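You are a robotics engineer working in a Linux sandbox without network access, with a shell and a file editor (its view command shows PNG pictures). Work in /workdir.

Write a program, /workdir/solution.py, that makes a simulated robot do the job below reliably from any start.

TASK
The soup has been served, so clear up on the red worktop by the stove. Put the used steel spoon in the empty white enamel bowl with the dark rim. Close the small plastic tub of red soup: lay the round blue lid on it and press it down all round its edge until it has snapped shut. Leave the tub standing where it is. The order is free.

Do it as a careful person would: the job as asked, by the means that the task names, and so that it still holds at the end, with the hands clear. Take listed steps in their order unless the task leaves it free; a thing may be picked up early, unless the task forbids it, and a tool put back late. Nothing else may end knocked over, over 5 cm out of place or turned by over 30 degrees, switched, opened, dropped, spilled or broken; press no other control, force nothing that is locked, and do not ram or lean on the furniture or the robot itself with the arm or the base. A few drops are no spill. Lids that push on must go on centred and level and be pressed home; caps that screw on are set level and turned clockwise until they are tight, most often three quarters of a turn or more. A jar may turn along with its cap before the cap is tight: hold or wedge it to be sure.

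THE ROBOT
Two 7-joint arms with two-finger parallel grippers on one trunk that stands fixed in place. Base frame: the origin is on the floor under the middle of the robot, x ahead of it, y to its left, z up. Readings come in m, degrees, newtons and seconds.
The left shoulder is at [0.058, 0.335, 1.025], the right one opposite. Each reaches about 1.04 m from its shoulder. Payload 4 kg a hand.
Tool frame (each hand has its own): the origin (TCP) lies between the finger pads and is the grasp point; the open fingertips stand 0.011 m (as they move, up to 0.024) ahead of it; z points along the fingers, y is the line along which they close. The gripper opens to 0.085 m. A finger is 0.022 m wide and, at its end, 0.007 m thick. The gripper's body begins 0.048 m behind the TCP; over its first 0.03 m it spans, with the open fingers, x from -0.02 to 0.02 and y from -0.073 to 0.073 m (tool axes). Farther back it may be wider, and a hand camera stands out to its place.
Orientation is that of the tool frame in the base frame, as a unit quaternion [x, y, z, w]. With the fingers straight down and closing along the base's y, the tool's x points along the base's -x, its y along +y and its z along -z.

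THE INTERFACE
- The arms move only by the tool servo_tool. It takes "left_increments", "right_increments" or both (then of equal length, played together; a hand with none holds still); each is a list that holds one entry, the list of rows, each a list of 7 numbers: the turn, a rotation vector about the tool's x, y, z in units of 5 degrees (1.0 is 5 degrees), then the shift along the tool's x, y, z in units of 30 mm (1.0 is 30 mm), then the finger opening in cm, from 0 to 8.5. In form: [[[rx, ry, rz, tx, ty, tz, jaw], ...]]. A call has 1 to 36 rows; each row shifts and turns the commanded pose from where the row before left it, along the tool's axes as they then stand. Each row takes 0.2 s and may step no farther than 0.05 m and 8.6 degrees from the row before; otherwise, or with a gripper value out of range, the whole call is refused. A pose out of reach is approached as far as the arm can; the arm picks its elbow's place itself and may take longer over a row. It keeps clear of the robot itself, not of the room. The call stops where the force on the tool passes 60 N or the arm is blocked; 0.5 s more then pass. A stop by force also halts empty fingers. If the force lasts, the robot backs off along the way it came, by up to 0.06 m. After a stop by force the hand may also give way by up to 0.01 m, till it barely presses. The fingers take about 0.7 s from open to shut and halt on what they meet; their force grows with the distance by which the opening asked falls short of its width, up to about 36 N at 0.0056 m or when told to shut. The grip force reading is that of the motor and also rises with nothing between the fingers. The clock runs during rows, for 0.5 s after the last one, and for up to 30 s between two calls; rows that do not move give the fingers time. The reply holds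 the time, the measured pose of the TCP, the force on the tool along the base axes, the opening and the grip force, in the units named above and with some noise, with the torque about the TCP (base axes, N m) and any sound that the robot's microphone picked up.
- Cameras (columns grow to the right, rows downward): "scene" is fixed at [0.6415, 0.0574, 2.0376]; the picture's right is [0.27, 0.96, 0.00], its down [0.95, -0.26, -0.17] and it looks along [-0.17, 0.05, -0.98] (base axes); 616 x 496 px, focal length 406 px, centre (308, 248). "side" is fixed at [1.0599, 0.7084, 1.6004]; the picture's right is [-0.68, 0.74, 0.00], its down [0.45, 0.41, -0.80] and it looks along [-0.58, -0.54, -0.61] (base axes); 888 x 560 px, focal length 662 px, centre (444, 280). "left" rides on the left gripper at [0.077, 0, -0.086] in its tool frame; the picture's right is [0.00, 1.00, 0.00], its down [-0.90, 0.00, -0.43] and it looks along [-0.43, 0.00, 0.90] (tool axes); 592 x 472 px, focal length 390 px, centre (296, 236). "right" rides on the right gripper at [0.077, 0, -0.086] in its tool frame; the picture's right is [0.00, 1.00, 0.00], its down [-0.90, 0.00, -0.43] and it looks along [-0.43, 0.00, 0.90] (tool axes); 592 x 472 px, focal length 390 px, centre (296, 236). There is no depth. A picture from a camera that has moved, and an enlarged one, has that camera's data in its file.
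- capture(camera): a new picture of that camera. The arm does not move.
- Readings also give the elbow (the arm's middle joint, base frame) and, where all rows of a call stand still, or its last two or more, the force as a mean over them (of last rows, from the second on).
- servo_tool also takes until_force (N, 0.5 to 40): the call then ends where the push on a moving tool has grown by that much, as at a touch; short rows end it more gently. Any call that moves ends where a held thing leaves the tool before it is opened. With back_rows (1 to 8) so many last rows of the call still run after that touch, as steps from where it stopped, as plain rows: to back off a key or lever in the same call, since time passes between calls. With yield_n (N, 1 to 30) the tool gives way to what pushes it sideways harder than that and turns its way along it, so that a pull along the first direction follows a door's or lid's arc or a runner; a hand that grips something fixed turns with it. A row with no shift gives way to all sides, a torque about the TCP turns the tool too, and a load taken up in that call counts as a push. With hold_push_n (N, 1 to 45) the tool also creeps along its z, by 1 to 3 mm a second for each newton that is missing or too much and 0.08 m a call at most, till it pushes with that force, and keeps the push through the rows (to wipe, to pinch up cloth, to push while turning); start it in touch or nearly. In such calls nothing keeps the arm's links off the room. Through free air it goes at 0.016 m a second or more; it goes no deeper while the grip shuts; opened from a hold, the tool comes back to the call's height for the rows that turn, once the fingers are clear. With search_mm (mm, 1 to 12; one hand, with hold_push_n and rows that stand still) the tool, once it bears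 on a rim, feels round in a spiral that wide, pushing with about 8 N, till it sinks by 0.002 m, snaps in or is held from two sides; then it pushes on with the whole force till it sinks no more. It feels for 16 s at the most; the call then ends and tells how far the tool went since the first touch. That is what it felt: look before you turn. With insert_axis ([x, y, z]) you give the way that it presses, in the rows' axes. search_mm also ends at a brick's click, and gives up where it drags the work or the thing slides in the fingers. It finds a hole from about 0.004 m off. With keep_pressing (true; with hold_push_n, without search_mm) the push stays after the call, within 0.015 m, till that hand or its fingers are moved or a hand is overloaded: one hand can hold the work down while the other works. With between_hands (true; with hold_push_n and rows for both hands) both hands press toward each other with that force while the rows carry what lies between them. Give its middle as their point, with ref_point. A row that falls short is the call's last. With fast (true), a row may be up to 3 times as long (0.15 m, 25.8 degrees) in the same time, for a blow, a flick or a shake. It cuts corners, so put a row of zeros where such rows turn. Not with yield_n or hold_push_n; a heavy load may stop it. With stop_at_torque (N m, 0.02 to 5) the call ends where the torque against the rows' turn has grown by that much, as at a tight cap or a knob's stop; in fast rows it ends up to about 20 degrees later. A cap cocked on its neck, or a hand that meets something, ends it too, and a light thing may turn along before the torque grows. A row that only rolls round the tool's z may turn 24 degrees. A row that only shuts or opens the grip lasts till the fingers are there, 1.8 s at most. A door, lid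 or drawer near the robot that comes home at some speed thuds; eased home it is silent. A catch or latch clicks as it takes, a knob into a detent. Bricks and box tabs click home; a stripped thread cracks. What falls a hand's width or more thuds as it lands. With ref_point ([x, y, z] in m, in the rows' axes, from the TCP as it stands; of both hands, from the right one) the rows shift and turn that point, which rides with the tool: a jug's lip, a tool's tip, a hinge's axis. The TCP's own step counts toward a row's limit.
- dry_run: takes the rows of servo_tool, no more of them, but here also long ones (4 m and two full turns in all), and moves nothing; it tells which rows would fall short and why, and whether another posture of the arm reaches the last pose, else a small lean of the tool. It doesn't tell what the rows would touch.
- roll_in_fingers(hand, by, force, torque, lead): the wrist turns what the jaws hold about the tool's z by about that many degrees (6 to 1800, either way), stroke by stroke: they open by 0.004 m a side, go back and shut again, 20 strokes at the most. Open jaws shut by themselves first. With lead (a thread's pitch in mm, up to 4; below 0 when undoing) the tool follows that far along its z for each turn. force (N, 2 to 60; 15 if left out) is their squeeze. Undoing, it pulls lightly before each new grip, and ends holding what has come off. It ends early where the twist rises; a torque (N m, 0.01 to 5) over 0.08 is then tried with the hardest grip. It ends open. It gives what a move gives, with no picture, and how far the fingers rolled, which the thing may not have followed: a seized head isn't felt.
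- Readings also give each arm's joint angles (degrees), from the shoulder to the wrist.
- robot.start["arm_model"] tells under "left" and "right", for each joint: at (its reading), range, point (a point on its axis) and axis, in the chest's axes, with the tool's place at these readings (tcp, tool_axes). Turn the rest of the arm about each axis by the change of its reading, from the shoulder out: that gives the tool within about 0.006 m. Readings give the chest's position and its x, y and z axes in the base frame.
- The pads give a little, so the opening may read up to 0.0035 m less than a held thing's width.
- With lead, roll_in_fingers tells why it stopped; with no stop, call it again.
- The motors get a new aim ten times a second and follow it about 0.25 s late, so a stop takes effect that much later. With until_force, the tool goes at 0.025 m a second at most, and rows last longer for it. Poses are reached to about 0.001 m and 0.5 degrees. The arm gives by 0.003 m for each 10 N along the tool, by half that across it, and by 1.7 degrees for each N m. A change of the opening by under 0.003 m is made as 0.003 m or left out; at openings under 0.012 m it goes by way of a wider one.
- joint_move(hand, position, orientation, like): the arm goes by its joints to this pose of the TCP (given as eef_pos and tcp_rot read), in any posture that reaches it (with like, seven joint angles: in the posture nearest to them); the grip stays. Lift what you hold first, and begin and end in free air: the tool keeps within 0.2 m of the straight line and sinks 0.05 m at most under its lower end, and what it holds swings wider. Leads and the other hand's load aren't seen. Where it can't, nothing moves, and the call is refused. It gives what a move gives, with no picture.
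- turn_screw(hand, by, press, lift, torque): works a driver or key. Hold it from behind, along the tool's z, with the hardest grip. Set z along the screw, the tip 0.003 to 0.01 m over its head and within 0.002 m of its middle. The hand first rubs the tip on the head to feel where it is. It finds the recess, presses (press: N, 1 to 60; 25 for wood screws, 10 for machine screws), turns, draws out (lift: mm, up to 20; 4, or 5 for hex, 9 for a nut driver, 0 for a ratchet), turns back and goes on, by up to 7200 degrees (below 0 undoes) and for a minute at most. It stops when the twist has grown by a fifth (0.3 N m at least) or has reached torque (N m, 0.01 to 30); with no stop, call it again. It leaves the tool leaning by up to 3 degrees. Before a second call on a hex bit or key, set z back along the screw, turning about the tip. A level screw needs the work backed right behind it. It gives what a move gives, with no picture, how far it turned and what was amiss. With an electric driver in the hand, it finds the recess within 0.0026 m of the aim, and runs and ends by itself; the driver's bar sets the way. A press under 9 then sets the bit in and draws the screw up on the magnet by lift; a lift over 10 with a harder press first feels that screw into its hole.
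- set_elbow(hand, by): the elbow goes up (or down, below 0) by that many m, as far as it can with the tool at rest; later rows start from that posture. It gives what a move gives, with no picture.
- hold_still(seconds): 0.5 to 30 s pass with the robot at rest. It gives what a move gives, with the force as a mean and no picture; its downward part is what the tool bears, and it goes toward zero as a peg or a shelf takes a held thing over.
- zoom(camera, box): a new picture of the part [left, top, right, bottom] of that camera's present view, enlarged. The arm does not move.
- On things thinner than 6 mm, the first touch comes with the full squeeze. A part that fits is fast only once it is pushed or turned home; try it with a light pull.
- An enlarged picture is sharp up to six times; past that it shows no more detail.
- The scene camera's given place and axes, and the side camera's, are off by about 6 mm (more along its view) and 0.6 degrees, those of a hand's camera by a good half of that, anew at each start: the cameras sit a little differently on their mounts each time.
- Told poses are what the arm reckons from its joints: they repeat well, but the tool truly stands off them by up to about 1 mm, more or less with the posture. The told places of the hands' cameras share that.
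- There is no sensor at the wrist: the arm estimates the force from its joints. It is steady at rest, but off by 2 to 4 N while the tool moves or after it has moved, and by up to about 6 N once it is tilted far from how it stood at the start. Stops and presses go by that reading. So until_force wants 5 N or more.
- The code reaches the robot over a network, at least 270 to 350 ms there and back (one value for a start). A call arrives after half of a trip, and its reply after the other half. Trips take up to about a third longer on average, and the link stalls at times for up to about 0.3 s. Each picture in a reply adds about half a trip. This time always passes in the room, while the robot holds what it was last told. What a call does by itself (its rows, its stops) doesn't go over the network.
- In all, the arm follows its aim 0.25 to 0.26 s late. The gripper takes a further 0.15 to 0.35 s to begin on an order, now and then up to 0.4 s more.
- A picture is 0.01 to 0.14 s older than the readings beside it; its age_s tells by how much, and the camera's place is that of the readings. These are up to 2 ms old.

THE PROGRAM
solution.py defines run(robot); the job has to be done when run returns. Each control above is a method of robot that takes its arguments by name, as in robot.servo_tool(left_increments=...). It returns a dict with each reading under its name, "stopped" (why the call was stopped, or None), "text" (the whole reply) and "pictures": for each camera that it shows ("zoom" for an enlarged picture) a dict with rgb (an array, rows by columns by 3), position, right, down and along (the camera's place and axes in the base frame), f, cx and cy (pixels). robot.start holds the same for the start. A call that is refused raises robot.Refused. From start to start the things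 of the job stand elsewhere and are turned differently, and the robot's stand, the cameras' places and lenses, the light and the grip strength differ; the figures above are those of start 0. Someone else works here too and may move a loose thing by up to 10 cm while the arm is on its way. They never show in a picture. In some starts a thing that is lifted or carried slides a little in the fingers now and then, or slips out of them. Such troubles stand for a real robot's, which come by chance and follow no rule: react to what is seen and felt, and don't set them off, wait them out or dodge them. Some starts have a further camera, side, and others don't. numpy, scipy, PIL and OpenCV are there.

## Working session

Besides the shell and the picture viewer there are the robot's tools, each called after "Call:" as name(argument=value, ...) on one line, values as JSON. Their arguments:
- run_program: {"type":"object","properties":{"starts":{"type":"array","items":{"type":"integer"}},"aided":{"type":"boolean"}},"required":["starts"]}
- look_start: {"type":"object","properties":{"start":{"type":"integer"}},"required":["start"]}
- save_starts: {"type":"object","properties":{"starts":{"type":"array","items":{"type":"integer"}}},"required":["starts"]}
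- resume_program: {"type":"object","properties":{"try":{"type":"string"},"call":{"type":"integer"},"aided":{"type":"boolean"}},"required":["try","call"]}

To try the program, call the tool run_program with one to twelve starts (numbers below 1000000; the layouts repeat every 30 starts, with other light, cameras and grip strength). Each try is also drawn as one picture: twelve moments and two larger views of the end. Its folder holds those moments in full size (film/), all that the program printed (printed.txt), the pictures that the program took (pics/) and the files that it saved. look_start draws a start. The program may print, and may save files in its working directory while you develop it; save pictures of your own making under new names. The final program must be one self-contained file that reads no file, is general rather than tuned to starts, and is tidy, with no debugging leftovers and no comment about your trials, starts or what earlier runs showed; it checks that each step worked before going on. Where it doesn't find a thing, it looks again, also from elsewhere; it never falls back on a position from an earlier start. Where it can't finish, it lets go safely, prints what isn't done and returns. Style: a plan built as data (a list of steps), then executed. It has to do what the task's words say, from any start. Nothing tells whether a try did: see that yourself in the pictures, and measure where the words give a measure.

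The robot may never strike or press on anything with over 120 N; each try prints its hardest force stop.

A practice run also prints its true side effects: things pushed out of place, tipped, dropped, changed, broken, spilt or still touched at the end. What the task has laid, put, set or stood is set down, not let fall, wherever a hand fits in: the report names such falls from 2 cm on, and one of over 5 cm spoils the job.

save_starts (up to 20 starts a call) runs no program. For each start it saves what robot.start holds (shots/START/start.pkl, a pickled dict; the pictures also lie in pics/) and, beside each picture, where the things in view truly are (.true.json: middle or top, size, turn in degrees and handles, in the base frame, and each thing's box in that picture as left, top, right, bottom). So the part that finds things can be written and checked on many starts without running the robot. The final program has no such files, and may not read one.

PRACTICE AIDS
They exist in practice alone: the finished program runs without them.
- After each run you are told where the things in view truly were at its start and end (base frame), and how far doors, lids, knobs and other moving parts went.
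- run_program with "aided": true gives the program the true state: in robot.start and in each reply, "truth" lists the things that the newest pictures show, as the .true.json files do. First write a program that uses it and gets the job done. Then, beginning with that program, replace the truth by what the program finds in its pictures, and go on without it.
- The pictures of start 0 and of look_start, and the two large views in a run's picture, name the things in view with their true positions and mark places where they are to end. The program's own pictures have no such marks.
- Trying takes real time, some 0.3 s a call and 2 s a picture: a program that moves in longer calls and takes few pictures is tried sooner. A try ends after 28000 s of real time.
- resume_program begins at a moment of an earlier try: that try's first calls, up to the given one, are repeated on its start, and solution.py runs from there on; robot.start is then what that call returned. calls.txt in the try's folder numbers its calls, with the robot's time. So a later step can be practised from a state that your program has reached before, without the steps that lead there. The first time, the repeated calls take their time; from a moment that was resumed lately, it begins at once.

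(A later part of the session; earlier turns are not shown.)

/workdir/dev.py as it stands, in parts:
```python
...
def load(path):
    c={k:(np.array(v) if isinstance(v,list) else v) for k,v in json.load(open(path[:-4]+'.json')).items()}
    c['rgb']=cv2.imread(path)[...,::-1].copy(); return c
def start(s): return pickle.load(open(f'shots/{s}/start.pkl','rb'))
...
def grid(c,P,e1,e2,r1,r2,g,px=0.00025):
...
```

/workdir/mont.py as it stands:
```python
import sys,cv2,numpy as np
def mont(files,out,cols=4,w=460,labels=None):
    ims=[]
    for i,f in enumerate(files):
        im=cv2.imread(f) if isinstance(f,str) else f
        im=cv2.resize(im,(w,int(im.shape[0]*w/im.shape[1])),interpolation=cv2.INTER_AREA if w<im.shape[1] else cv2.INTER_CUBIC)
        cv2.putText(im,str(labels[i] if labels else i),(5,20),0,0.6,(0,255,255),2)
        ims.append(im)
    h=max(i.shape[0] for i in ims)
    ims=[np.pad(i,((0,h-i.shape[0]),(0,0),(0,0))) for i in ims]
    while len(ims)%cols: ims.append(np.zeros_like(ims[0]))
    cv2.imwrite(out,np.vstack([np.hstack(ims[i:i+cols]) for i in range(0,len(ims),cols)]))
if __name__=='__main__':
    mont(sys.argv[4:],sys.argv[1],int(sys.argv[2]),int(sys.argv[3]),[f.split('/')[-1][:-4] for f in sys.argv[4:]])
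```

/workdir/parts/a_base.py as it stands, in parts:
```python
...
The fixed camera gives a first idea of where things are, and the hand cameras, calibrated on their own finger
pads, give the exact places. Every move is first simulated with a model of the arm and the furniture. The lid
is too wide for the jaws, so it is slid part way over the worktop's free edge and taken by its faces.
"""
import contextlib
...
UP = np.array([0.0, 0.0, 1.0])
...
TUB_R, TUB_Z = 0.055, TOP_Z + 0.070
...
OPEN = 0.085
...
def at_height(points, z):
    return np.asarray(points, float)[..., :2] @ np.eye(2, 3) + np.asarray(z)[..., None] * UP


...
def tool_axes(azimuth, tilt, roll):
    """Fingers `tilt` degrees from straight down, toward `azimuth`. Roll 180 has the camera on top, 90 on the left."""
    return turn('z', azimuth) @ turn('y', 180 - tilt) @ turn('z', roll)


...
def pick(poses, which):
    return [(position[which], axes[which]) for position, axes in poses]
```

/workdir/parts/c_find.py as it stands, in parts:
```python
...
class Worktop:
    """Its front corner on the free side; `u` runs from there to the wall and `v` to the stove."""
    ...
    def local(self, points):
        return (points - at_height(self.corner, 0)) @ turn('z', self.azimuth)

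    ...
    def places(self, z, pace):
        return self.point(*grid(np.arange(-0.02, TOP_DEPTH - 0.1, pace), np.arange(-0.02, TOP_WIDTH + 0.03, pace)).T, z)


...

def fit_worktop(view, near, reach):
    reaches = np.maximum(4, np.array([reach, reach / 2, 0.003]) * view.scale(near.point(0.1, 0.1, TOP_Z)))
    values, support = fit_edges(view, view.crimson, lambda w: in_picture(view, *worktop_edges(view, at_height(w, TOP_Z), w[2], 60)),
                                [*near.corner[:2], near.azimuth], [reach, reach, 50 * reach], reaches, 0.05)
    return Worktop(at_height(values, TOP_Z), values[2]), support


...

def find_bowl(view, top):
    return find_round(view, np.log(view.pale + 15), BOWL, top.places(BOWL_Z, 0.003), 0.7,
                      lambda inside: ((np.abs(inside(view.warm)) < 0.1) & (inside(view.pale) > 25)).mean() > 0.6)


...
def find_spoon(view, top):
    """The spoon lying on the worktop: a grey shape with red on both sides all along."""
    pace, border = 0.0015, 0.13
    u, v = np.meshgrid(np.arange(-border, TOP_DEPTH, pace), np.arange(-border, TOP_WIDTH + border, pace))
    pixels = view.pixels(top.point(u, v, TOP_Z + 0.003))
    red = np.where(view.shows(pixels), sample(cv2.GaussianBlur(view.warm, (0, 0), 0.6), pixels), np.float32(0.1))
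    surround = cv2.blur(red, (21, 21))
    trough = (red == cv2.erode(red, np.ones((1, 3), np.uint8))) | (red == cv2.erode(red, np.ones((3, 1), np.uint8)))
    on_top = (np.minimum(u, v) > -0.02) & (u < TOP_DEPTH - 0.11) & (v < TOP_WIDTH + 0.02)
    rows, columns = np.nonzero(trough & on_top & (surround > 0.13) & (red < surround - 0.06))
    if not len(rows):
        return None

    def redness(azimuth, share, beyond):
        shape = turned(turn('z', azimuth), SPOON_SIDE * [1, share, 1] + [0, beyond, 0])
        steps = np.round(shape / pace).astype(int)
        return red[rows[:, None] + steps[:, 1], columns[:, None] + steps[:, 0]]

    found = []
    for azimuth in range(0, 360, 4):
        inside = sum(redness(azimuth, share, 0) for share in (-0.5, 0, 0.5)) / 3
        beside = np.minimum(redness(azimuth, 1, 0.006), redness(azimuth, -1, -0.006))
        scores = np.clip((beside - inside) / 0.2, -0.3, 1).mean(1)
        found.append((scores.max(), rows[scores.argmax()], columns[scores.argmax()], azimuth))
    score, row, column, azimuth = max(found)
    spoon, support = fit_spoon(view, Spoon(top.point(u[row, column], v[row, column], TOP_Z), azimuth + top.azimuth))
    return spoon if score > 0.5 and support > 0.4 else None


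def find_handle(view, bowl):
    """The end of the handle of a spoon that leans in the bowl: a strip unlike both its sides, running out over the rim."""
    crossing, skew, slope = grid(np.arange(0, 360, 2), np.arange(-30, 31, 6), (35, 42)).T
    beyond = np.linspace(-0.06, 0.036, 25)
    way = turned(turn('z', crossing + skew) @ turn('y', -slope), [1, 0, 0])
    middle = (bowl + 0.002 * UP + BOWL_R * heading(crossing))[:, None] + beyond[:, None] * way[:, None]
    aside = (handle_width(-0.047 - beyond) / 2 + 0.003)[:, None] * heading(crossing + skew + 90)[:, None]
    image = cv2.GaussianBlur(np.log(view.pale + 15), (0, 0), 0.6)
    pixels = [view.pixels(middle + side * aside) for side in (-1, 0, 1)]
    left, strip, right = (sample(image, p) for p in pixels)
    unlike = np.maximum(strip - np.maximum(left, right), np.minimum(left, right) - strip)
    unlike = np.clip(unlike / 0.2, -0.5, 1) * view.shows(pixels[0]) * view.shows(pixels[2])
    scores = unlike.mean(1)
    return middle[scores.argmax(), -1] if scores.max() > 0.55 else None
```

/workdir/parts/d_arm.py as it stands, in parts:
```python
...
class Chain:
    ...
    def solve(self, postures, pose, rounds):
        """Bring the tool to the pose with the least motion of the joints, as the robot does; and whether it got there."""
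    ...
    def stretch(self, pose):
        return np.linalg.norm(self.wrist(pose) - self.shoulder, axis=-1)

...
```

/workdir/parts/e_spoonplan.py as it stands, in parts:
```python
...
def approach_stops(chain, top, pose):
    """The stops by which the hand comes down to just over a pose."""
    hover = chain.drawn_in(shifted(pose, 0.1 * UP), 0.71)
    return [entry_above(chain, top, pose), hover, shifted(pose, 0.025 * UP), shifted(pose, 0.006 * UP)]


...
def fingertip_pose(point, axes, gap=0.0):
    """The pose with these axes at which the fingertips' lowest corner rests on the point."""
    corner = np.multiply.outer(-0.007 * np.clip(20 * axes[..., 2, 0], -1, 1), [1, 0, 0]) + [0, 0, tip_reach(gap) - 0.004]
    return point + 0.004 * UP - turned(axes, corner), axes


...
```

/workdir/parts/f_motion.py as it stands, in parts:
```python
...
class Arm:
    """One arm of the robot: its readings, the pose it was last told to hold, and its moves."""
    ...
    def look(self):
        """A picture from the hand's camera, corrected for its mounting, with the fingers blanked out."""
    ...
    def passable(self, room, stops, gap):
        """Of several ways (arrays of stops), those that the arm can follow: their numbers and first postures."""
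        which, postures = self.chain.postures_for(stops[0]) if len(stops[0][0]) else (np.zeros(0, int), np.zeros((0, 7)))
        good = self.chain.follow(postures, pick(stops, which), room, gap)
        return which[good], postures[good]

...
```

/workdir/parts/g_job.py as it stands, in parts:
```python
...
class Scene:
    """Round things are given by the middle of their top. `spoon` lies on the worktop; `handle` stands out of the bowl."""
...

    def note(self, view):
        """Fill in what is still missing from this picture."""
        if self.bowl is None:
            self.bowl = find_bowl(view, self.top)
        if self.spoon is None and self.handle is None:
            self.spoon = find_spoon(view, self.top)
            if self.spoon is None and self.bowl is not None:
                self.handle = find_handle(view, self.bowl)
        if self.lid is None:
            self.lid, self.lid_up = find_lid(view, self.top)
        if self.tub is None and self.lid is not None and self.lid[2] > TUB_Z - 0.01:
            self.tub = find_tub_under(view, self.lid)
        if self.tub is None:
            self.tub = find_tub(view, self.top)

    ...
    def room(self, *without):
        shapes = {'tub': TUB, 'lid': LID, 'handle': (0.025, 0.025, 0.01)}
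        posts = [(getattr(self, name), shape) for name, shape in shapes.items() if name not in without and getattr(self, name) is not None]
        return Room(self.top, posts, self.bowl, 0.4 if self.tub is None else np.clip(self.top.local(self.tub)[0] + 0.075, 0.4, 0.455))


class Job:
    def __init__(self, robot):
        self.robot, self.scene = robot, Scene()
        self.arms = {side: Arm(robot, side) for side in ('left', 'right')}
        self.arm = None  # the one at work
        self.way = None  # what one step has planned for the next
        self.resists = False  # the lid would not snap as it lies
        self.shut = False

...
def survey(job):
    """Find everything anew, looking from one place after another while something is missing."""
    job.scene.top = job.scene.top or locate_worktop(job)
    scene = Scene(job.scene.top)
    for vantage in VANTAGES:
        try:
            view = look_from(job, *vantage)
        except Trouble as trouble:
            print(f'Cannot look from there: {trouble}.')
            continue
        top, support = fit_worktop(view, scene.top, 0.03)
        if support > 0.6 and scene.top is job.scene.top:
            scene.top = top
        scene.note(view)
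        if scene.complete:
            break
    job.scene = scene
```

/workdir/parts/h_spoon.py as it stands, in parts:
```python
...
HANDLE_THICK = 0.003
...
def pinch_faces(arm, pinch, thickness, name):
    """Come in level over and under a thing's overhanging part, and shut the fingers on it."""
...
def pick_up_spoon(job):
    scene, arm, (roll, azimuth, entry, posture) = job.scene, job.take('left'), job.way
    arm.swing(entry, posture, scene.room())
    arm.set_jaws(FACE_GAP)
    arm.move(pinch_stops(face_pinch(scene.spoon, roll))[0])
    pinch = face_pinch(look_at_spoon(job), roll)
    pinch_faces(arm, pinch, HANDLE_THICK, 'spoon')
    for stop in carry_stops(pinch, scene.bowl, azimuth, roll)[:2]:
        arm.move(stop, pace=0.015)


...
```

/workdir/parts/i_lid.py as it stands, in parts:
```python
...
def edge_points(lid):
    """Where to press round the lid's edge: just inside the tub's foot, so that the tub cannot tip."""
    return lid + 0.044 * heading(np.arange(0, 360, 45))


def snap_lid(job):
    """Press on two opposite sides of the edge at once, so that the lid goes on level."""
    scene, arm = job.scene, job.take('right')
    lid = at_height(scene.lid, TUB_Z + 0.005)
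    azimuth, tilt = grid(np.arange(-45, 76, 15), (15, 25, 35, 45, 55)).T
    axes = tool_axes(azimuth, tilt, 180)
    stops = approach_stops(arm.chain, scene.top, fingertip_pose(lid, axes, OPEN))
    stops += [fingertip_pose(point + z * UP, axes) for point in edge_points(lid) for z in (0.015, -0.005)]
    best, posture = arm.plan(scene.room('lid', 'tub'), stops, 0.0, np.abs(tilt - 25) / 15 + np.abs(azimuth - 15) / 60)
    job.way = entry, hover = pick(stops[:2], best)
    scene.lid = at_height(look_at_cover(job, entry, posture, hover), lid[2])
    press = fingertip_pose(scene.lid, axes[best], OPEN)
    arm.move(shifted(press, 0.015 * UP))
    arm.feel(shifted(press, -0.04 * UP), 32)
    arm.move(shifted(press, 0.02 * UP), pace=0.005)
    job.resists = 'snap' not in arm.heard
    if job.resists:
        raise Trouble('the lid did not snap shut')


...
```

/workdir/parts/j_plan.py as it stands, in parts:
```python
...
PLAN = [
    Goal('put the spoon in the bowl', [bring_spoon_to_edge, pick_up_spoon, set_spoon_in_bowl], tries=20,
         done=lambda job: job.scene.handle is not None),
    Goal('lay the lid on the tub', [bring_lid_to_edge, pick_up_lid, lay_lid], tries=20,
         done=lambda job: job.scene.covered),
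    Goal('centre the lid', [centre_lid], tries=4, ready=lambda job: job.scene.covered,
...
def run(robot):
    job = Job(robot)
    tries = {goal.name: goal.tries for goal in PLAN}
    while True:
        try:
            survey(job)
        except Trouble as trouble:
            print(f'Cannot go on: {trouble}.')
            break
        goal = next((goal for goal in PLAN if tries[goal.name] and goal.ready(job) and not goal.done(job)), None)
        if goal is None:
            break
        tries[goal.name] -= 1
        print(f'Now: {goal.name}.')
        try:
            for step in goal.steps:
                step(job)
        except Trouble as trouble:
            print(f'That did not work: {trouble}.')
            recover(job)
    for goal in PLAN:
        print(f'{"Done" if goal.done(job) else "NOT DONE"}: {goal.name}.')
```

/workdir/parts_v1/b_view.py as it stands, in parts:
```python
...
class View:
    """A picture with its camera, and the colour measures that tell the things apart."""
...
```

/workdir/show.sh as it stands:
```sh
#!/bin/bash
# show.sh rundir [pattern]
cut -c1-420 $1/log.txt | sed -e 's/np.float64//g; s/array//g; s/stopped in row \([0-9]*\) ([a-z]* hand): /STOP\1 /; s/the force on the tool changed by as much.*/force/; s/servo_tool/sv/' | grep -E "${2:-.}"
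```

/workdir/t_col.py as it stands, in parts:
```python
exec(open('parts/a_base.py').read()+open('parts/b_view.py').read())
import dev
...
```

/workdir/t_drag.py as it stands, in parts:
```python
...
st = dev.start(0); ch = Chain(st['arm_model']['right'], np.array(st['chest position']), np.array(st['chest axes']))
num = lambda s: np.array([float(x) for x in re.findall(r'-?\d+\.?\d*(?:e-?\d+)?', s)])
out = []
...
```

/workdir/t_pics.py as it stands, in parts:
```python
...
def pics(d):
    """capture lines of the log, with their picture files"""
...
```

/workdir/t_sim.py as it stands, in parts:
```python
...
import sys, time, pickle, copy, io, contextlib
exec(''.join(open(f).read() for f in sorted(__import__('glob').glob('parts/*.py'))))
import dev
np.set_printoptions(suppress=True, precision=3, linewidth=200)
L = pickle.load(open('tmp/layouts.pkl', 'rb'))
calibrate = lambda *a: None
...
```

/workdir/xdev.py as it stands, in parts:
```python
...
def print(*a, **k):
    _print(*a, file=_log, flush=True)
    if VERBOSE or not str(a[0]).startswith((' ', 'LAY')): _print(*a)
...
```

```bash
cd /workdir; cat > t_press.py <<'E'
import sys, glob, pickle
exec(''.join(open(f).read() for f in sorted(glob.glob('parts/*.py'))))
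import dev
calibrate = lambda *a: None
L = pickle.load(open('tmp/layouts.pkl', 'rb'))
class R: pass
for n in map(int, sys.argv[1:]):
    l = L[n]; r = R(); r.start = dev.start(n); arm = Arm(r, 'right')
    scene = Scene(Worktop(l['corner'], -45.), l['bowl'], l['tub'], l['tub'], None, l['bowl'] + [-0.103, 0, 0.025])
    lid = at_height(scene.lid, TUB_Z + 0.005)
    A, T = np.arange(-60, 46, 15), (15, 25, 35, 45, 55)
    azimuth, tilt = grid(A, T).T
    axes = tool_axes(azimuth, tilt, 180)
    stops = approach_stops(arm.chain, scene.top, fingertip_pose(lid, axes, OPEN))
    stops += [fingertip_pose(point + z * UP, axes) for point in edge_points(lid) for z in (0.015, -0.005)]
    ok = np.all([arm.chain.stretch(s) < 0.722 for s in stops], 0)
    which, post = arm.passable(scene.room('lid', 'tub'), stops, 0.0)
    q, _ = arm.chain.solve(post, pick([stops[1]], which)[0], 20); q, _ = arm.chain.solve(q, pick([stops[3]], which)[0], 20)
    print(n, scene.top.local(lid)[:2].round(2), lid[:2].round(2), A)
    for t in T:
        row = []
        for a in A:
            i = np.nonzero((azimuth == a) & (tilt == t))[0][0]
            m = which == i
            row.append('%5.0f' % abs(q[m][np.abs(post[m][:, 2]).argmin(), 5]) if m.any() and ok[i] else '    .')
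        print('   ', t, *row)
E
python3 t_press.py 19 23 25 5 10 11 13 17 26 15
```

```text
19 [0.39 0.08] [ 0.83 -0.24] [-60 -45 -30 -15   0  15  30  45]
    15     .     .     .     .     .     .     .     .
    25     .     .     .     .     .     .     .     .
    35     .     .     .     .     .     .     .     .
    45     .     .    50     .     .     .     .     .
    55     .    62    40    19     3     4     .     .
23 [0.36 0.08] [ 0.78 -0.25] [-60 -45 -30 -15   0  15  30  45]
    15     .     .     .     .     .     .     .     .
    25     .     .     .     .     .     .     .     .
    35     .     .     .     .     .     .     .     .
    45     .    62    44    29     .    17     .     .
    55     .    57    38    16    39     2     .     .
25 [0.37 0.12] [ 0.81 -0.24] [-60 -45 -30 -15   0  15  30  45]
    15     .     .     .     .     .     .     .     .
    25     .     .     .     .     .     .     .     .
    35     .     .     .     .     .     .     .     .
    45     .    67    49     .     .     .     .     .
    55     .    61    40    19     1     1     .     .
5 [0.35 0.06] [ 0.8  -0.24] [-60 -45 -30 -15   0  15  30  45]
    15     .     .     .     .     .     .     .     .
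    25     .     .     .     .     .     .     .     .
    35     .     .     .     .     .     .     .     .
    45     .    64    46    31    21    20     .     .
    55     .    59    38    17     1     0    11     .
10 [0.34 0.09] [ 0.81 -0.2 ] [-60 -45 -30 -15   0  15  30  45]
    15     .     .     .     .     .     .     .     .
    25     .     .     .     .     .     .     .     .
    35     .     .     .     .     .     .     .     .
    45     .     .    52    35    24    21     .     .
    55     .    65    43    22     3     1     .     .
11 [0.31 0.06] [ 0.73 -0.16] [-60 -45 -30 -15   0  15  30  45]
    15     .     .     .     .     .     .     .     .
    25     .     .     .     .     .     .     .     .
    35     .    74    60     .     .     .     .     .
    45     .    70    52    36    21    14    17     .
    55     .    68    49    30    50    10     1     .
13 [0.27 0.05] [ 0.7  -0.21] [-60 -45 -30 -15   0  15  30  45]
    15     .     .     .     .     .     .     .     .
    25     .     .     .     .     .     .     .     .
    35    79    65    52    40    32    29    33    44
    45    78    61    46    30    15    10    16    38
    55    78    61    45    28    17    14     2    50
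17 [0.29 0.1 ] [ 0.6  -0.18] [-60 -45 -30 -15   0  15  30  45]
    15     .     .     .     .     .     .     .     .
    25     .     .     .     .     .     .     .     .
    35    78    67    55    43     .     .     .     .
    45    81    69    57    97    89     4     9    23
    55     .    75    63    52    41    95    23    31
26 [0.32 0.15] [ 0.8  -0.18] [-60 -45 -30 -15   0  15  30  45]
    15     .     .     .     .     .     .     .     .
    25     .     .     .     .     .     .     .     .
    35     .     .    65     .     .     .     .     .
    45     .     .    54    37    25     .     .     .
    55     .    68    46    25     5     0     .     .
15 [0.37 0.11] [ 0.8  -0.24] [-60 -45 -30 -15   0  15  30  45]
    15     .     .     .     .     .     .     .     .
    25     .     .     .     .     .     .     .     .
    35     .     .     .     .     .     .     .     .
    45     .    65    47    32     .     .     .     .
    55     .    60    39    18     0     0     .     .
```

```bash
cd /workdir; sed -i 's|np.abs(tilt - 25) / 15 + np.abs(azimuth - 15) / 60|np.abs(tilt - 25) / 15 + np.abs(azimuth + 25) / 25|' parts/i_lid.py; for s in 185 167 162; do echo == $s; ./show.sh runs/052_start$s 'Now|fit_spoon|That|capture' | cut -c1-150 | awk '/Now: lay/{exit} {print}' ; done
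```

```text
== 185
  #1 capture scene 
  #4 capture left 
    fit_spoon -> (Spoon(centre=([0.7995, 0.1458, 0.91  ]), azimuth=(150.0544652504777)), 0.946)
Now: put the spoon in the bowl.
  #8 capture left 
    fit_spoon -> (Spoon(centre=([0.7985, 0.146 , 0.91  ]), azimuth=(150.38427721726597)), 0.738)
  #12 capture left 
    fit_spoon -> (Spoon(centre=([0.7985, 0.146 , 0.91  ]), azimuth=(150.38427721726597)), 0.000)
That did not work: the spoon is no longer where it was.
  #17 capture left 
    fit_spoon -> (Spoon(centre=([0.7632, 0.1129, 0.91  ]), azimuth=(152.30485106903626)), 0.964)
Now: put the spoon in the bowl.
  #21 capture left 
    fit_spoon -> (Spoon(centre=([0.7624, 0.1133, 0.91  ]), azimuth=(152.48708876465273)), 0.839)
  #25 capture left 
    fit_spoon -> (Spoon(centre=([0.7618, 0.1132, 0.91  ]), azimuth=(152.35047778316664)), 0.714)
  #36 capture left 
    fit_spoon -> (Spoon(centre=([0.6382, 0.0583, 0.91  ]), azimuth=(272.5426450671003)), 1.000)
  #40 capture left 
    fit_spoon -> (Spoon(centre=([0.638 , 0.0591, 0.91  ]), azimuth=(272.3199772245743)), 0.977)
  #44 capture left 
    fit_spoon -> (Spoon(centre=([0.6376, 0.0588, 0.91  ]), azimuth=(272.3657118611764)), 1.000)
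  #55 capture left 
    fit_spoon -> (Spoon(centre=([0.66  , 0.0799, 0.91  ]), azimuth=(303.04850637237263)), 0.964)
  #59 capture left 
    fit_spoon -> (Spoon(centre=([0.6625, 0.078 , 0.91  ]), azimuth=(303.2853675545366)), 0.875)
  #67 capture left 
  #77 capture left 
    fit_spoon -> (Spoon(centre=([ 1.0098, -0.2299,  0.91  ]), azimuth=(215.44474193548803)), 0.304)
== 167
  #1 capture scene 
  #4 capture left 
    fit_spoon -> (Spoon(centre=([0.6021, 0.1282, 0.91  ]), azimuth=(168.5540725764977)), 0.732)
Now: put the spoon in the bowl.
  #8 capture left 
    fit_spoon -> (Spoon(centre=([0.6025, 0.1298, 0.91  ]), azimuth=(168.36317191060922)), 0.589)
  #12 capture left 
    fit_spoon -> (Spoon(centre=([0.6025, 0.1298, 0.91  ]), azimuth=(168.36317191060922)), 0.000)
That did not work: the spoon is no longer where it was.
  #17 capture left 
    fit_spoon -> (Spoon(centre=([0.5705, 0.0459, 0.91  ]), azimuth=(180.91015948329547)), 0.714)
Now: put the spoon in the bowl.
  #21 capture left 
    fit_spoon -> (Spoon(centre=([0.5713, 0.0464, 0.91  ]), azimuth=(181.42622458342507)), 0.714)
  #25 capture left 
    fit_spoon -> (Spoon(centre=([0.5709, 0.0466, 0.91  ]), azimuth=(181.24613732094076)), 0.818)
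  #36 capture left 
    fit_spoon -> (Spoon(centre=([0.5256, 0.0835, 0.91  ]), azimuth=(300.0224329531079)), 0.679)
  #41 capture left 
    fit_spoon -> (Spoon(centre=([0.526 , 0.0839, 0.91  ]), azimuth=(300.37013250571283)), 0.786)
  #49 capture left 
  #59 capture left 
    fit_spoon -> (Spoon(centre=([ 0.7845, -0.2316,  0.91  ]), azimuth=(225.2173247930226)), 0.304)
== 162
  #1 capture scene 
  #4 capture left 
    fit_spoon -> (Spoon(centre=([0.7525, 0.0497, 0.91  ]), azimuth=(308.8789451088234)), 0.964)
Now: put the spoon in the bowl.
  #8 capture left 
    fit_spoon -> (Spoon(centre=([0.7523, 0.05  , 0.91  ]), azimuth=(308.6726911067286)), 0.886)
  #12 capture left 
    fit_spoon -> (Spoon(centre=([0.7523, 0.05  , 0.91  ]), azimuth=(308.6726911067286)), 0.000)
That did not work: the spoon is no longer where it was.
  #17 capture left 
    fit_spoon -> (Spoon(centre=([0.7239, 0.0174, 0.91  ]), azimuth=(293.724922247776)), 0.911)
Now: put the spoon in the bowl.
  #21 capture left 
    fit_spoon -> (Spoon(centre=([0.7237, 0.0176, 0.91  ]), azimuth=(293.7736358892413)), 0.913)
  #25 capture left 
    fit_spoon -> (Spoon(centre=([0.7235, 0.0177, 0.91  ]), azimuth=(293.6993377756937)), 1.000)
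  #36 capture left 
    fit_spoon -> (Spoon(centre=([0.6457, 0.0686, 0.91  ]), azimuth=(293.77840597174765)), 0.732)
  #40 capture left 
    fit_spoon -> (Spoon(centre=([0.6465, 0.0646, 0.91  ]), azimuth=(294.1641793068291)), 0.607)
  #48 capture left 
  #58 capture left 
    fit_spoon -> (Spoon(centre=([ 1.0223, -0.2063,  0.91  ]), azimuth=(194.86987239808033)), 0.392)
```

```bash
cd /workdir; for d in runs/052_* runs/051_*; do echo "== $d $(./show.sh $d | awk '/Now: lay/{exit} {print}' | grep -E 'gap 0.00[1-4]' | sed -E 's/.*gap ([0-9.]+) G ([0-9.]+).*/\1\/\2/' | tr '\n' ' ')"; done
```

```text
== runs/052_start160 0.0028/25.6 0.0028/22.7 0.0028/25.5 0.0028/25.4 0.0028/25.8 0.0028/25.5 
== runs/052_start161 0.0029/19.9 0.0029/19.5 0.0029/19.6 0.0029/20.1 0.0029/20.2 0.0029/19.8 
== runs/052_start162 0.0028/28.6 0.0032/28.2 0.0032/28.6 0.0032/28.6 0.0032/28.9 0.0032/28.5 
== runs/052_start163 0.0027/24.9 0.0027/25.3 0.0027/25.3 0.0027/25.0 0.0027/24.8 0.0027/25.1 
== runs/052_start167 0.0027/29.1 0.0027/29.6 0.0027/30.2 0.0027/30.2 0.0027/29.6 0.0027/29.5 
== runs/052_start169 0.0032/29.2 0.0032/28.8 0.0032/28.9 0.0032/28.6 0.0032/29.1 0.0032/28.5 
== runs/052_start173 0.0027/37.3 0.0027/37.3 0.0027/37.4 0.0027/37.7 0.0027/37.6 0.0027/37.8 
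== runs/052_start175 0.0029/37.3 0.0029/37.9 0.0029/37.5 0.0029/38.0 0.0029/37.5 0.0029/37.1 
== runs/052_start176 0.0029/17.4 0.0029/18.2 0.0029/18.2 0.0029/18.5 0.0029/18.2 0.0029/18.1 
== runs/052_start179 0.0033/21.0 0.0033/21.0 0.0033/20.5 0.0033/20.8 0.0033/20.8 0.0033/20.9 
== runs/052_start180 0.0029/14.9 0.0029/14.5 0.0029/15.5 0.0029/15.1 0.0029/14.7 0.0029/15.2 
== runs/052_start185 0.0029/25.7 0.0029/26.1 0.0029/25.6 0.0029/25.8 0.0029/26.1 0.0029/25.6 
== runs/051_start129 0.0028/17.2 0.0028/17.1 0.0028/17.0 0.0028/17.7 0.0032/17.1 0.0032/17.0 
== runs/051_start137 0.0027/38.8 0.0027/38.5 0.0027/38.6 0.0027/38.4 0.0027/38.1 0.0027/38.5 
== runs/051_start148 0.0029/37.5 0.0029/38.0 0.0029/38.1 0.0029/37.5 0.0029/37.8 0.0029/37.9 
== runs/051_start151 0.0027/21.5 0.0027/21.5 0.0027/22.1 0.0027/21.9 0.0027/21.7 0.0027/22.3 
```

```bash
cd /workdir; cat t_pics.py; cat t_hand.py | head -40; cat dev.py | head -40
```

```text
import re, sys, glob, os
def pics(d):
    """capture lines of the log, with their picture files"""
    lines = open(d + '/log.txt').read().split('\n')
    files = sorted(f for f in glob.glob(d + '/pics/*.png') if not os.path.basename(f).startswith('000'))
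    out = []; k = 0
    for i, l in enumerate(lines):
        if re.match(r'  #\d+ capture', l):
            out.append((i, files[k])); k += 1
    return lines, out
if __name__ == '__main__':
    pat = sys.argv[1]
    for d in sys.argv[2:]:
        lines, out = pics(d)
        for i, l in enumerate(lines):
            if re.search(pat, l):
                print([f for j, f in out if j < i][-1])
import sys, re, glob, pickle, os
exec(''.join(open(f'parts/{p}.py').read() for p in('a_base','b_view','c_find','d_arm','e_spoonplan','f_motion','g_job','h_spoon','i_lid')))
import dev, t_pics
np.set_printoptions(suppress=True,linewidth=200,precision=1)
C=np.array([[0,1,0],[-0.9027,0,-0.4303],[-0.4303,0,0.9027]]).T
def pose_of(pic):
    R=View(pic).axes@C.T; R=Rotation.from_matrix(R).as_matrix()
    return pic['position']-R@[0.077,0,-0.086],R
class FakeArm(Arm):
    def __init__(s,pic,mount,gap,side='right'):
        s.side=side; s.mount=mount; s._p=pose_of(pic); s.jaw=0
        s.reply={side+'_finger_gap':gap}
        class R:
            def capture(_,camera): return {'pictures':{side:pic}}
        s.robot=R()
    @property
    def pose(s): return s._p
def mount_of(d,side='right'):
    p=dev.load(f'{d}/pics/000_{side}.png'); return calibrate(View(p),pose_of(p),0.0853)
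def inhand(dirs):
    for d in dirs:
        lines,out=t_pics.pics(d); m=mount_of(d)
        for i,f in out:
            g=re.search(r'gap ([\d.]+)',lines[i-1])
            if 'right' in f and g and 0.006<float(g[1])<0.0105 and 'fit_tilted' in lines[i+1]:
                yield f,FakeArm(dev.load(f),m,float(g[1]))
def overlay(f,view,c,n,k=3,shape=None):
    im=cv2.imread(f); p,o=round_outline(view,shape or LID,c,n); ok=o.any(1)
    x0,y0=200,70; im=cv2.resize(im[y0:y0+340,x0:x0+140],None,fx=k,fy=k,interpolation=cv2.INTER_CUBIC)
    for q,s in zip(p[ok],view.shows(p[None])[0][ok]): cv2.circle(im,tuple(((q-[x0,y0])*k).astype(int)),1,(0,255,255) if s else (0,0,255),-1)
    return im
if __name__=='__main__':
    ims=[]
    for f,arm in inhand(sys.argv[1:]):
        v=arm.look(); c,n,s=fit_tilted_lid(v,arm.pose[0]+arm.pose[1][:,2]*(tip_reach(0)+LID_R-PINCH_DEPTH)+0.003*UP)
        print(f,(c-arm.pose[0])@arm.pose[1]*1000,np.degrees(n@arm.pose[1])[[0,2]],round(s,2))
        ims.append(overlay(f,v,c,n))
    cv2.imwrite('tmp/m.png',np.hstack(ims[:4]))
import numpy as np, cv2, pickle, json, glob
from lib0 import *
from mont import mont
def load(path):
    c={k:(np.array(v) if isinstance(v,list) else v) for k,v in json.load(open(path[:-4]+'.json')).items()}
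    c['rgb']=cv2.imread(path)[...,::-1].copy(); return c
def start(s): return pickle.load(open(f'shots/{s}/start.pkl','rb'))
def truth(s):
    T={}
    for k in (s%30,s%30+30,s):
        for f in glob.glob(f'shots/{k}/pics/*.true.json'):
            for t in json.load(open(f))['things']: T[t['name']]=t
    return T
def back(c,uv,z):
    uv=np.asarray(uv,float)
    d=c['along']+((uv[...,:1]-c['cx'])*c['right']+(uv[...,1:]-c['cy'])*c['down'])/c['f']
    return c['position']+d*((z-c['position'][2])/d[...,2:])
def rect(c,z=0.91,x=(0.35,1.25),y=(-0.55,0.4),res=0.002):
    X,Y=np.meshgrid(np.arange(x[1],x[0],-res),np.arange(y[1],y[0],-res),indexing='ij')
    uv=proj(c,np.stack([X,Y,np.full_like(X,z)],-1)).astype(np.float32)
    return cv2.remap(c['rgb'],uv[...,0]-.5,uv[...,1]-.5,cv2.INTER_LINEAR)
def grid(c,P,e1,e2,r1,r2,g,px=0.00025):
    a=np.arange(r1[0],r1[1],px); b=np.arange(r2[1],r2[0],-px); A,Bz=np.meshgrid(a,b)
    uv=proj(c,P+A[...,None]*e1+Bz[...,None]*e2).astype(np.float32)-.5
    im=cv2.remap(c['rgb'],uv[...,0],uv[...,1],cv2.INTER_LINEAR)[...,::-1].copy(); im=(255*(im/255.)**0.7).astype(np.uint8)
    for t in np.arange(-1,1,g):
        x=int(round((t-r1[0])/px)); y=int(round((r2[1]-t)/px)); col=(0,255,255) if abs(t)<1e-6 else (0,160,0)
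        cv2.line(im,(x,0),(x,len(b)),col,1); cv2.line(im,(0,y),(len(a),y),col,1); cv2.putText(im,'%d'%round(t*1000),(0,y),0,0.4,(255,255,255)); cv2.putText(im,'%d'%round(t*1000),(x,len(b)-4),0,0.4,(255,255,255))
    return im
```

```bash
cd /workdir; export OMP_NUM_THREADS=1 OPENBLAS_NUM_THREADS=1; cat > t_scores.py <<'E'
import sys, re, glob
src = ''.join(open(f).read() for f in sorted(glob.glob('parts/[a-i]*.py')))
src = src.replace("    return spoon if score > 0.5 and support > 0.4 else None", "    S['spoon'] = (score, support); return spoon if score > 0.5 and support > 0.4 else None")
src = src.replace("    return middle[scores.argmax(), -1] if", "    S['handle'] = scores.max(); return middle[scores.argmax(), -1] if")
S = {}
exec(src)
import dev, t_pics
C=np.array([[0,1,0],[-0.9027,0,-0.4303],[-0.4303,0,0.9027]]).T
def pose_of(pic):
    R=View(pic).axes@C.T; R=Rotation.from_matrix(R).as_matrix()
    return pic['position']-R@[0.077,0,-0.086],R
class FakeArm(Arm):
    def __init__(s,pic,mount,gap,side='right'):
        s.side=side; s.mount=mount; s._p=pose_of(pic); s.jaw=0
        s.reply={side+'_finger_gap':gap}
        class R:
            def capture(_,camera): return {'pictures':{side:pic}}
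        s.robot=R()
    @property
    def pose(s): return s._p
num = lambda s: np.array([float(x) for x in re.findall(r'-?\d+\.?\d*(?:e-?\d+)?', s.replace('float64', ''))])
for d in sys.argv[1:]:
    lines, out = t_pics.pics(d); p = dev.load(f'{d}/pics/000_left.png'); m = calibrate(View(p), pose_of(p), 0.0853)
    res = []
    first_in = [i for i, l in enumerate(lines) if 'find_handle -> [' in l]
    for i, f in out:
        if 'left' in f and 'fit_worktop' in lines[i + 1] and 'find_bowl -> [' in ''.join(lines[i:i + 8]):
            t = num(lines[i + 1].split('->')[1]); top = Worktop(t[:3], t[3])
            bowl = num([l for l in lines[i:i + 8] if 'find_bowl' in l][0].split('->')[1])
            v = FakeArm(dev.load(f), m, 0.0851, 'left').look(); S.clear()
            find_spoon(v, top); find_handle(v, bowl)
            inb = bool(first_in) and i > first_in[0] - 12
            res.append('%s[%.2f/%.2f h%.2f]' % ('B' if inb else 'W', *S.get('spoon', (0, 0)), S['handle']))
            if inb and sum(r[0] == 'B' for r in res) > 2: break
    print(d[5:], *res, flush=True)
E
(python3 t_scores.py runs/052_* > tmp/a.txt & python3 t_scores.py runs/051_* runs/050_start14* runs/049_start13* > tmp/b.txt; wait); cat tmp/a.txt tmp/b.txt
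```

```text
052_start160 W[0.99/0.93 h0.40] W[0.93/0.88 h0.54] B[0.23/0.26 h0.81] B[0.22/0.30 h0.79] B[0.24/0.32 h0.83]
052_start161 W[0.98/0.54 h0.42] W[0.88/0.55 h0.57] B[0.22/0.27 h0.83] B[0.22/0.25 h0.82] B[0.20/0.29 h0.70]
052_start162 W[0.97/0.98 h0.41] W[0.90/0.91 h0.46] W[0.84/0.73 h0.44] B[0.27/0.35 h0.91] B[0.28/0.23 h0.78] B[0.28/0.34 h0.81]
052_start163 W[0.84/0.92 h0.52] W[0.93/0.98 h0.52] B[0.19/0.11 h0.92] B[0.10/0.20 h0.83] B[0.12/0.16 h0.90]
052_start167 W[0.82/0.70 h0.46] W[0.91/0.71 h0.43] W[0.84/0.70 h0.51] B[0.25/0.30 h0.84] B[0.25/0.36 h0.83] B[0.28/0.34 h0.81]
052_start169 W[0.97/1.00 h0.48] W[0.92/0.96 h0.46] W[0.93/0.98 h0.46] B[0.22/0.07 h0.71] B[0.20/0.23 h0.80] B[0.21/0.30 h0.76]
052_start173 W[0.81/0.67 h0.51] W[0.92/0.68 h0.49] W[0.91/0.66 h0.57] B[0.26/0.25 h0.80] B[0.23/0.34 h0.84] B[0.21/0.30 h0.85]
052_start175 W[0.85/0.64 h0.43] W[0.86/0.88 h0.53] B[0.29/0.52 h0.77] B[0.31/0.35 h0.75] B[0.31/0.50 h0.62]
052_start176 W[0.98/0.50 h0.42] W[0.92/0.46 h0.50] B[0.26/0.43 h0.82] B[0.28/0.43 h0.77] B[0.21/0.34 h0.77]
052_start179 W[1.00/0.98 h0.52] W[0.95/0.96 h0.52] B[0.22/0.22 h0.91] B[0.26/0.43 h0.92] B[0.24/0.41 h0.96]
052_start180 W[0.85/0.96 h0.44] W[0.91/0.88 h0.41] W[0.89/0.91 h0.38] B[0.23/0.12 h0.89] B[0.15/0.14 h0.82] B[0.14/0.18 h0.89]
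052_start185 W[0.99/0.93 h0.48] W[0.99/0.96 h0.54] W[0.96/0.98 h0.65] W[0.91/0.91 h0.48] B[0.23/0.29 h0.90] B[0.23/0.29 h0.87] B[0.23/0.23 h0.90]
051_start129 W[1.00/0.98 h0.40] W[0.92/0.93 h0.44] B[0.28/0.30 h0.79]
051_start137 W[0.92/0.71 h0.50] W[0.90/0.52 h0.39] B[0.25/0.23 h0.90]
051_start148 W[0.46/0.20 h0.42] W[0.75/0.50 h0.46] B[0.24/0.16 h0.80]
051_start151 W[0.99/0.87 h0.48] W[0.90/0.80 h0.55] B[0.22/0.09 h0.76]
050_start145 W[0.86/0.77 h0.56] W[1.00/1.00 h0.59] W[0.98/0.96 h0.55] W[0.97/0.96 h0.59] B[0.25/0.34 h0.73] B[0.21/0.07 h0.77] B[0.25/0.35 h0.76]
050_start146 W[1.00/0.57 h0.42] W[0.89/0.70 h0.51] W[1.00/0.68 h0.48] B[0.25/0.11 h0.84] B[0.24/0.29 h0.77] B[0.21/0.32 h0.84]
050_start147 W[1.00/0.29 h0.39] B[0.26/0.30 h0.74] B[0.26/0.32 h0.74] B[0.25/0.27 h0.74]
050_start148 W[0.48/0.20 h0.45] W[0.98/0.75 h0.43] W[0.99/0.82 h0.43] W[0.99/0.79 h0.41] W[0.98/0.86 h0.45] W[0.94/0.82 h0.44] B[0.25/0.21 h0.86] B[0.12/0.09 h0.85] B[0.10/0.12 h0.86]
050_start149 W[0.84/0.61 h0.54] W[1.00/0.54 h0.52] B[0.27/0.36 h0.89] B[0.28/0.27 h0.95] B[0.27/0.38 h0.89]
049_start133 W[0.89/0.88 h0.46] W[1.00/1.00 h0.46] B[0.21/0.23 h0.68] B[0.09/0.12 h0.89] B[0.09/0.18 h0.80]
049_start134 W[0.96/1.00 h0.41] W[0.99/1.00 h0.52] B[0.51/0.34 h0.83] B[0.51/0.34 h0.78] B[0.51/0.36 h0.76]
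049_start135 W[1.00/0.95 h0.49] W[0.98/0.93 h0.60] B[0.22/0.07 h0.90] B[0.24/0.38 h0.91] B[0.25/0.28 h0.93]
049_start136 W[0.70/0.57 h0.41] W[0.09/0.23 h0.40] B[0.20/0.12 h0.87] B[0.05/0.00 h0.89] B[0.05/0.00 h0.86]
049_start137 W[0.93/0.73 h0.46] B[0.25/0.34 h0.84] B[0.24/0.25 h0.86] B[0.22/0.36 h0.85]
049_start138 W[0.95/0.50 h0.36] B[0.21/0.21 h0.87] B[0.29/0.21 h0.84] B[0.28/0.20 h0.81]
049_start139 W[0.89/0.52 h0.44] W[0.99/0.48 h0.47] B[0.24/0.12 h0.83] B[0.23/0.22 h0.84] B[0.21/0.25 h0.86]
```

```bash
cd /workdir; for d in runs/04[5-9]_* runs/05[0-2]_*; do n=$(grep -c 'Now: lay' $d/printed.txt); m=$(grep -c 'Now: centre' $d/printed.txt); p=$(grep -c 'Now: press' $d/printed.txt); if [ $n -gt 1 -o $m -gt 1 -o $p -gt 1 ]; then echo "$d lay $n centre $m press $p: $(grep That $d/printed.txt | grep -v spoon | sort | uniq -c | tr '\n' ' ')"; fi; done; ./show.sh runs/052_start175 | awk '/Now: lay/{f=1} /Now: centre/{exit} f' | grep -E 'gap 0.00[5-9]|gap 0.010|lid_in_hand|That' | cut -c1-150
```

```text
runs/049_start138 lay 9 centre 0 press 1:       8 That did not work: the lid has slipped in the fingers. 
runs/050_start145 lay 3 centre 0 press 1:       2 That did not work: the lid has slipped in the fingers.       1 That did not work: the right hand fell short. 
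runs/050_start149 lay 2 centre 0 press 1:       1 That did not work: the lid has slipped in the fingers. 
runs/050_start152 lay 2 centre 1 press 1:       1 That did not work: the lid has slipped in the fingers.       1 That did not work: the right hand stopped: stopped in row 6 (right hand): the held thing left the tool; the commanded pose is now the measured one. 
runs/050_start157 lay 3 centre 0 press 1:       2 That did not work: the lid has slipped in the fingers. 
runs/052_start175 lay 3 centre 1 press 1:       2 That did not work: the lid has slipped in the fingers. 
runs/052_start176 lay 2 centre 1 press 1:       1 That did not work: the lid has slipped in the fingers. 
  #68 sv r t=172 [0.5451, -0.1866, 0.9161] F [0.4, -4.0, 5.1] gap 0.0096 G 42.0 [ -16   62    5  126 -106   97  -83]
  #69 sv r t=173 [0.5455, -0.1872, 0.9348] F [-0.2, -3.0, 2.8] gap 0.0096 G 42.8 [ -16   58    6  128 -106   96  -86]
  #70 sv r t=174 [0.5628, -0.1688, 0.9547] F [-2.2, -4.6, 2.9] gap 0.0096 G 42.9 [ -12   54    5  126 -110   94  -90]
  #71 sv r t=176 [0.5808, -0.1511, 0.9903] F [-1.2, -4.2, 2.8] gap 0.0091 G 42.8 [ -10   49    3  125 -113   90  -96]
  #72 sv r t=178 [0.5811, -0.1508, 1.0605] F [-0.6, -3.5, 0.5] gap 0.0091 G 42.9 [ -10   37    3  125 -112   85 -107]
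That did not work: the lid has slipped in the fingers.
  #74 sv r t=182 [0.5456, -0.1869, 0.9348] F [0.6, -1.9, 6.0] gap 0.0096 G 42.8 [ -16   58    5  128 -106   96  -86]
  #75 sv r t=185 [0.5456, -0.1872, 0.9182] F [-1.1, -2.9, 4.0] gap 0.0096 G 42.8 [ -15   61    6  127 -106   98  -84] STOP10 force
  #90 sv r t=227 [0.546, -0.1877, 0.9157] F [-1.4, -3.6, 5.6] gap 0.0096 G 42.5 [ -16   62    6  126 -106   97  -84]
  #91 sv r t=228 [0.5466, -0.1881, 0.9345] F [-0.7, -2.7, 1.9] gap 0.0096 G 5.7 [ -16   58    6  127 -106   96  -87]
  #92 sv r t=229 [0.5645, -0.17, 0.9552] F [-2.3, -4.4, 4.1] gap 0.0096 G 43.2 [ -12   54    5  126 -110   94  -91]
  #93 sv r t=231 [0.5817, -0.1523, 0.9899] F [-2.2, -3.7, 3.3] gap 0.0091 G 42.5 [ -10   49    4  125 -113   90  -97]
  #94 sv r t=233 [0.5815, -0.1522, 1.0604] F [-0.8, -2.3, 2.8] gap 0.0091 G 42.5 [ -10   37    3  125 -112   85 -108]
That did not work: the lid has slipped in the fingers.
  #96 sv r t=237 [0.5463, -0.188, 0.935] F [0.8, -1.5, 5.5] gap 0.0096 G 42.5 [ -15   58    6  128 -106   97  -86]
  #97 sv r t=240 [0.5459, -0.1876, 0.9167] F [-0.6, -2.5, 6.5] gap 0.0096 G 43.2 [ -15   62    6  126 -106   98  -84] STOP10 force
  #112 sv r t=282 [0.5474, -0.1866, 0.9159] F [-1.5, -3.9, 7.8] gap 0.0096 G 42.6 [ -16   62    6  126 -106   97  -84]
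  #113 sv r t=283 [0.5465, -0.1872, 0.9343] F [0.9, -4.6, 1.9] gap 0.0096 G 42.8 [ -16   58    6  128 -106   96  -86]
  #114 sv r t=284 [0.5643, -0.1693, 0.9553] F [-0.9, -3.2, 3.8] gap 0.0096 G 42.9 [ -12   54    5  126 -110   94  -91]
  #115 sv r t=286 [0.582, -0.1516, 0.9902] F [-0.5, -1.2, 2.9] gap 0.0096 G 43.2 [ -10   49    3  125 -113   90  -97]
  #116 sv r t=288 [0.582, -0.1517, 1.0598] F [-2.1, -3.3, 2.6] gap 0.0096 G 43.3 [ -10   37    3  125 -112   85 -107]
    lid_in_hand -> [ 0.6175 -0.0984  1.062 ]
  #118 sv r t=293 [0.7575, -0.3081, 1.0593] F [-2.0, -2.8, 3.0] gap 0.0096 G 43.0 [ -20   55    7   80 -103   88 -136]
    lid_in_hand -> [ 0.7931 -0.2549  1.0655]
  #120 sv r t=295 [0.7574, -0.3084, 1.0144] F [-1.3, -3.7, 4.7] gap 0.0096 G 42.7 [ -21   59    6   80 -103   88 -131]
    lid_in_hand -> [ 0.7927 -0.2546  1.0195]
  #122 sv r t=297 [0.7659, -0.3054, 1.0062] F [-1.0, -2.9, 3.7] gap 0.0096 G 42.6 [ -20   61    6   78 -103   88 -132]
  #123 sv r t=298 [0.7658, -0.3057, 1.0067] F [-1.0, -2.9, 3.7] gap 0.0096 G 42.8 [ -20   61    6   78 -103   88 -132]
  #124 sv r t=301 [0.7662, -0.3052, 0.9864] F [-1.3, -4.2, 6.1] gap 0.0096 G 43.1 [ -20   63    7   77 -104   88 -130]
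```

```bash
cd /workdir; ./show.sh runs/050_start152 | awk '/Now: lay/{f=1} /Now: centre/{exit} f' | grep -B12 -A22 'left the tool' | grep -v 'fit_round\|in hand' | head -50 | cut -c1-200; cat runs/050_start152/printed.txt
```

```text
Now: put the spoon in the bowl.
That did not work: the right hand stopped: stopped in row 6 (right hand): the held thing left the tool; the commanded pose is now the measured one.
Now: put the spoon in the bowl.
Now: lay the lid on the tub.
That did not work: the lid has slipped in the fingers.
Now: lay the lid on the tub.
Now: centre the lid.
Now: press the lid shut all round.
Done: put the spoon in the bowl.
Done: lay the lid on the tub.
Done: centre the lid.
Done: press the lid shut all round.
```

```bash
cd /workdir; python3 - <<'E'
import re
def sub(f, a, b):
    s = open(f).read(); assert s.count(a) == 1, (f, a, s.count(a)); open(f, 'w').write(s.replace(a, b))
sub('parts/a_base.py', '''pads, give the exact places. Every move is first simulated with a model of the arm and the furniture. The lid
is too wide for the jaws, so it is slid part way over the worktop's free edge and taken by its faces.
''', '''pads, give the exact places. Moves are first simulated with a model of the arm and the furniture. The spoon is
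thin and the lid is wider than the jaws, so each is slid part way over an edge of the worktop and taken by its
faces. After each goal of PLAN the robot looks at the whole worktop again to see what is left to do.
''')
sub('parts/c_find.py', 'return spoon if score > 0.5 and support > 0.4 else None', 'return spoon if score > 0.6 and support > 0.25 else None')
sub('parts/g_job.py', '''    def note(self, view):
        """Fill in what is still missing from this picture."""''', '''    def note(self, view, spoon_lifted):
        """Fill in what is still missing from this picture. Only a spoon that has been lifted can be in the bowl."""''')
sub('parts/g_job.py', 'if self.spoon is None and self.bowl is not None:', 'if self.spoon is None and self.bowl is not None and spoon_lifted:')
sub('parts/g_job.py', '''        self.resists = False  # the lid''', '''        self.spoon_lifted = False
        self.resists = False  # the lid''')
sub('parts/g_job.py', 'scene.note(view)', 'scene.note(view, job.spoon_lifted)')
sub('parts/h_spoon.py', '''    pinch_faces(arm, pinch, HANDLE_THICK, 'spoon')
''', '''    pinch_faces(arm, pinch, HANDLE_THICK, 'spoon')
    job.spoon_lifted = True
''')
sub('parts/j_plan.py', '''    tries = {goal.name: goal.tries for goal in PLAN}
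''', '''    tried = {goal.name: 0 for goal in PLAN}
''')
sub('parts/j_plan.py', '''        goal = next((goal for goal in PLAN if tries[goal.name] and goal.ready(job) and not goal.done(job)), None)
        if goal is None:
            break
        tries[goal.name] -= 1
''', '''        open_goals = [goal for goal in PLAN if tried[goal.name] < goal.tries and goal.ready(job) and not goal.done(job)]
        if not open_goals:
            break
        goal = min(open_goals, key=lambda goal: tried[goal.name] // 4)  # one that keeps failing lets the others go first
        tried[goal.name] += 1
''')
E
./build.sh; python3 - <<'E'
import ast, re, collections
src = open('/workdir/solution.py').read(); t = ast.parse(src)
names = collections.Counter(re.findall(r'[A-Za-z_]\w*', src))
for n in ast.walk(t):
    if isinstance(n, (ast.FunctionDef, ast.ClassDef)) and names[n.name] < 2: print('unused', n.name)
    if isinstance(n, ast.Name) and isinstance(n.ctx, ast.Store) and names[n.id] < 2: print('unused var', n.id)
for f in ast.walk(t):
    if isinstance(f, ast.FunctionDef):
        loads = {n.id for n in ast.walk(f) if isinstance(n, ast.Name) and isinstance(n.ctx, ast.Load)}
        for a in f.args.args:
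            if a.arg not in loads and a.arg != 'self': print('unused arg', f.name, a.arg)
        for n in ast.walk(f):
            if isinstance(n, ast.Name) and isinstance(n.ctx, ast.Store) and n.id not in loads and n.id != '_': print('unused local', f.name, n.id)
print(len(src.splitlines()), max(map(len, src.splitlines())))
import scipy; print(scipy.__version__)
from scipy.spatial.transform import Rotation; import numpy as np
print(Rotation.from_rotvec(np.zeros((0,3))).as_matrix().shape)
E
awk 'length>130' solution.py | wc -l; python3 -m pyflakes solution.py 2>&1 | head
```

```text
unused run
1415 153
1.16.1
(0, 3, 3)
16
python3.13: No module named pyflakes
```

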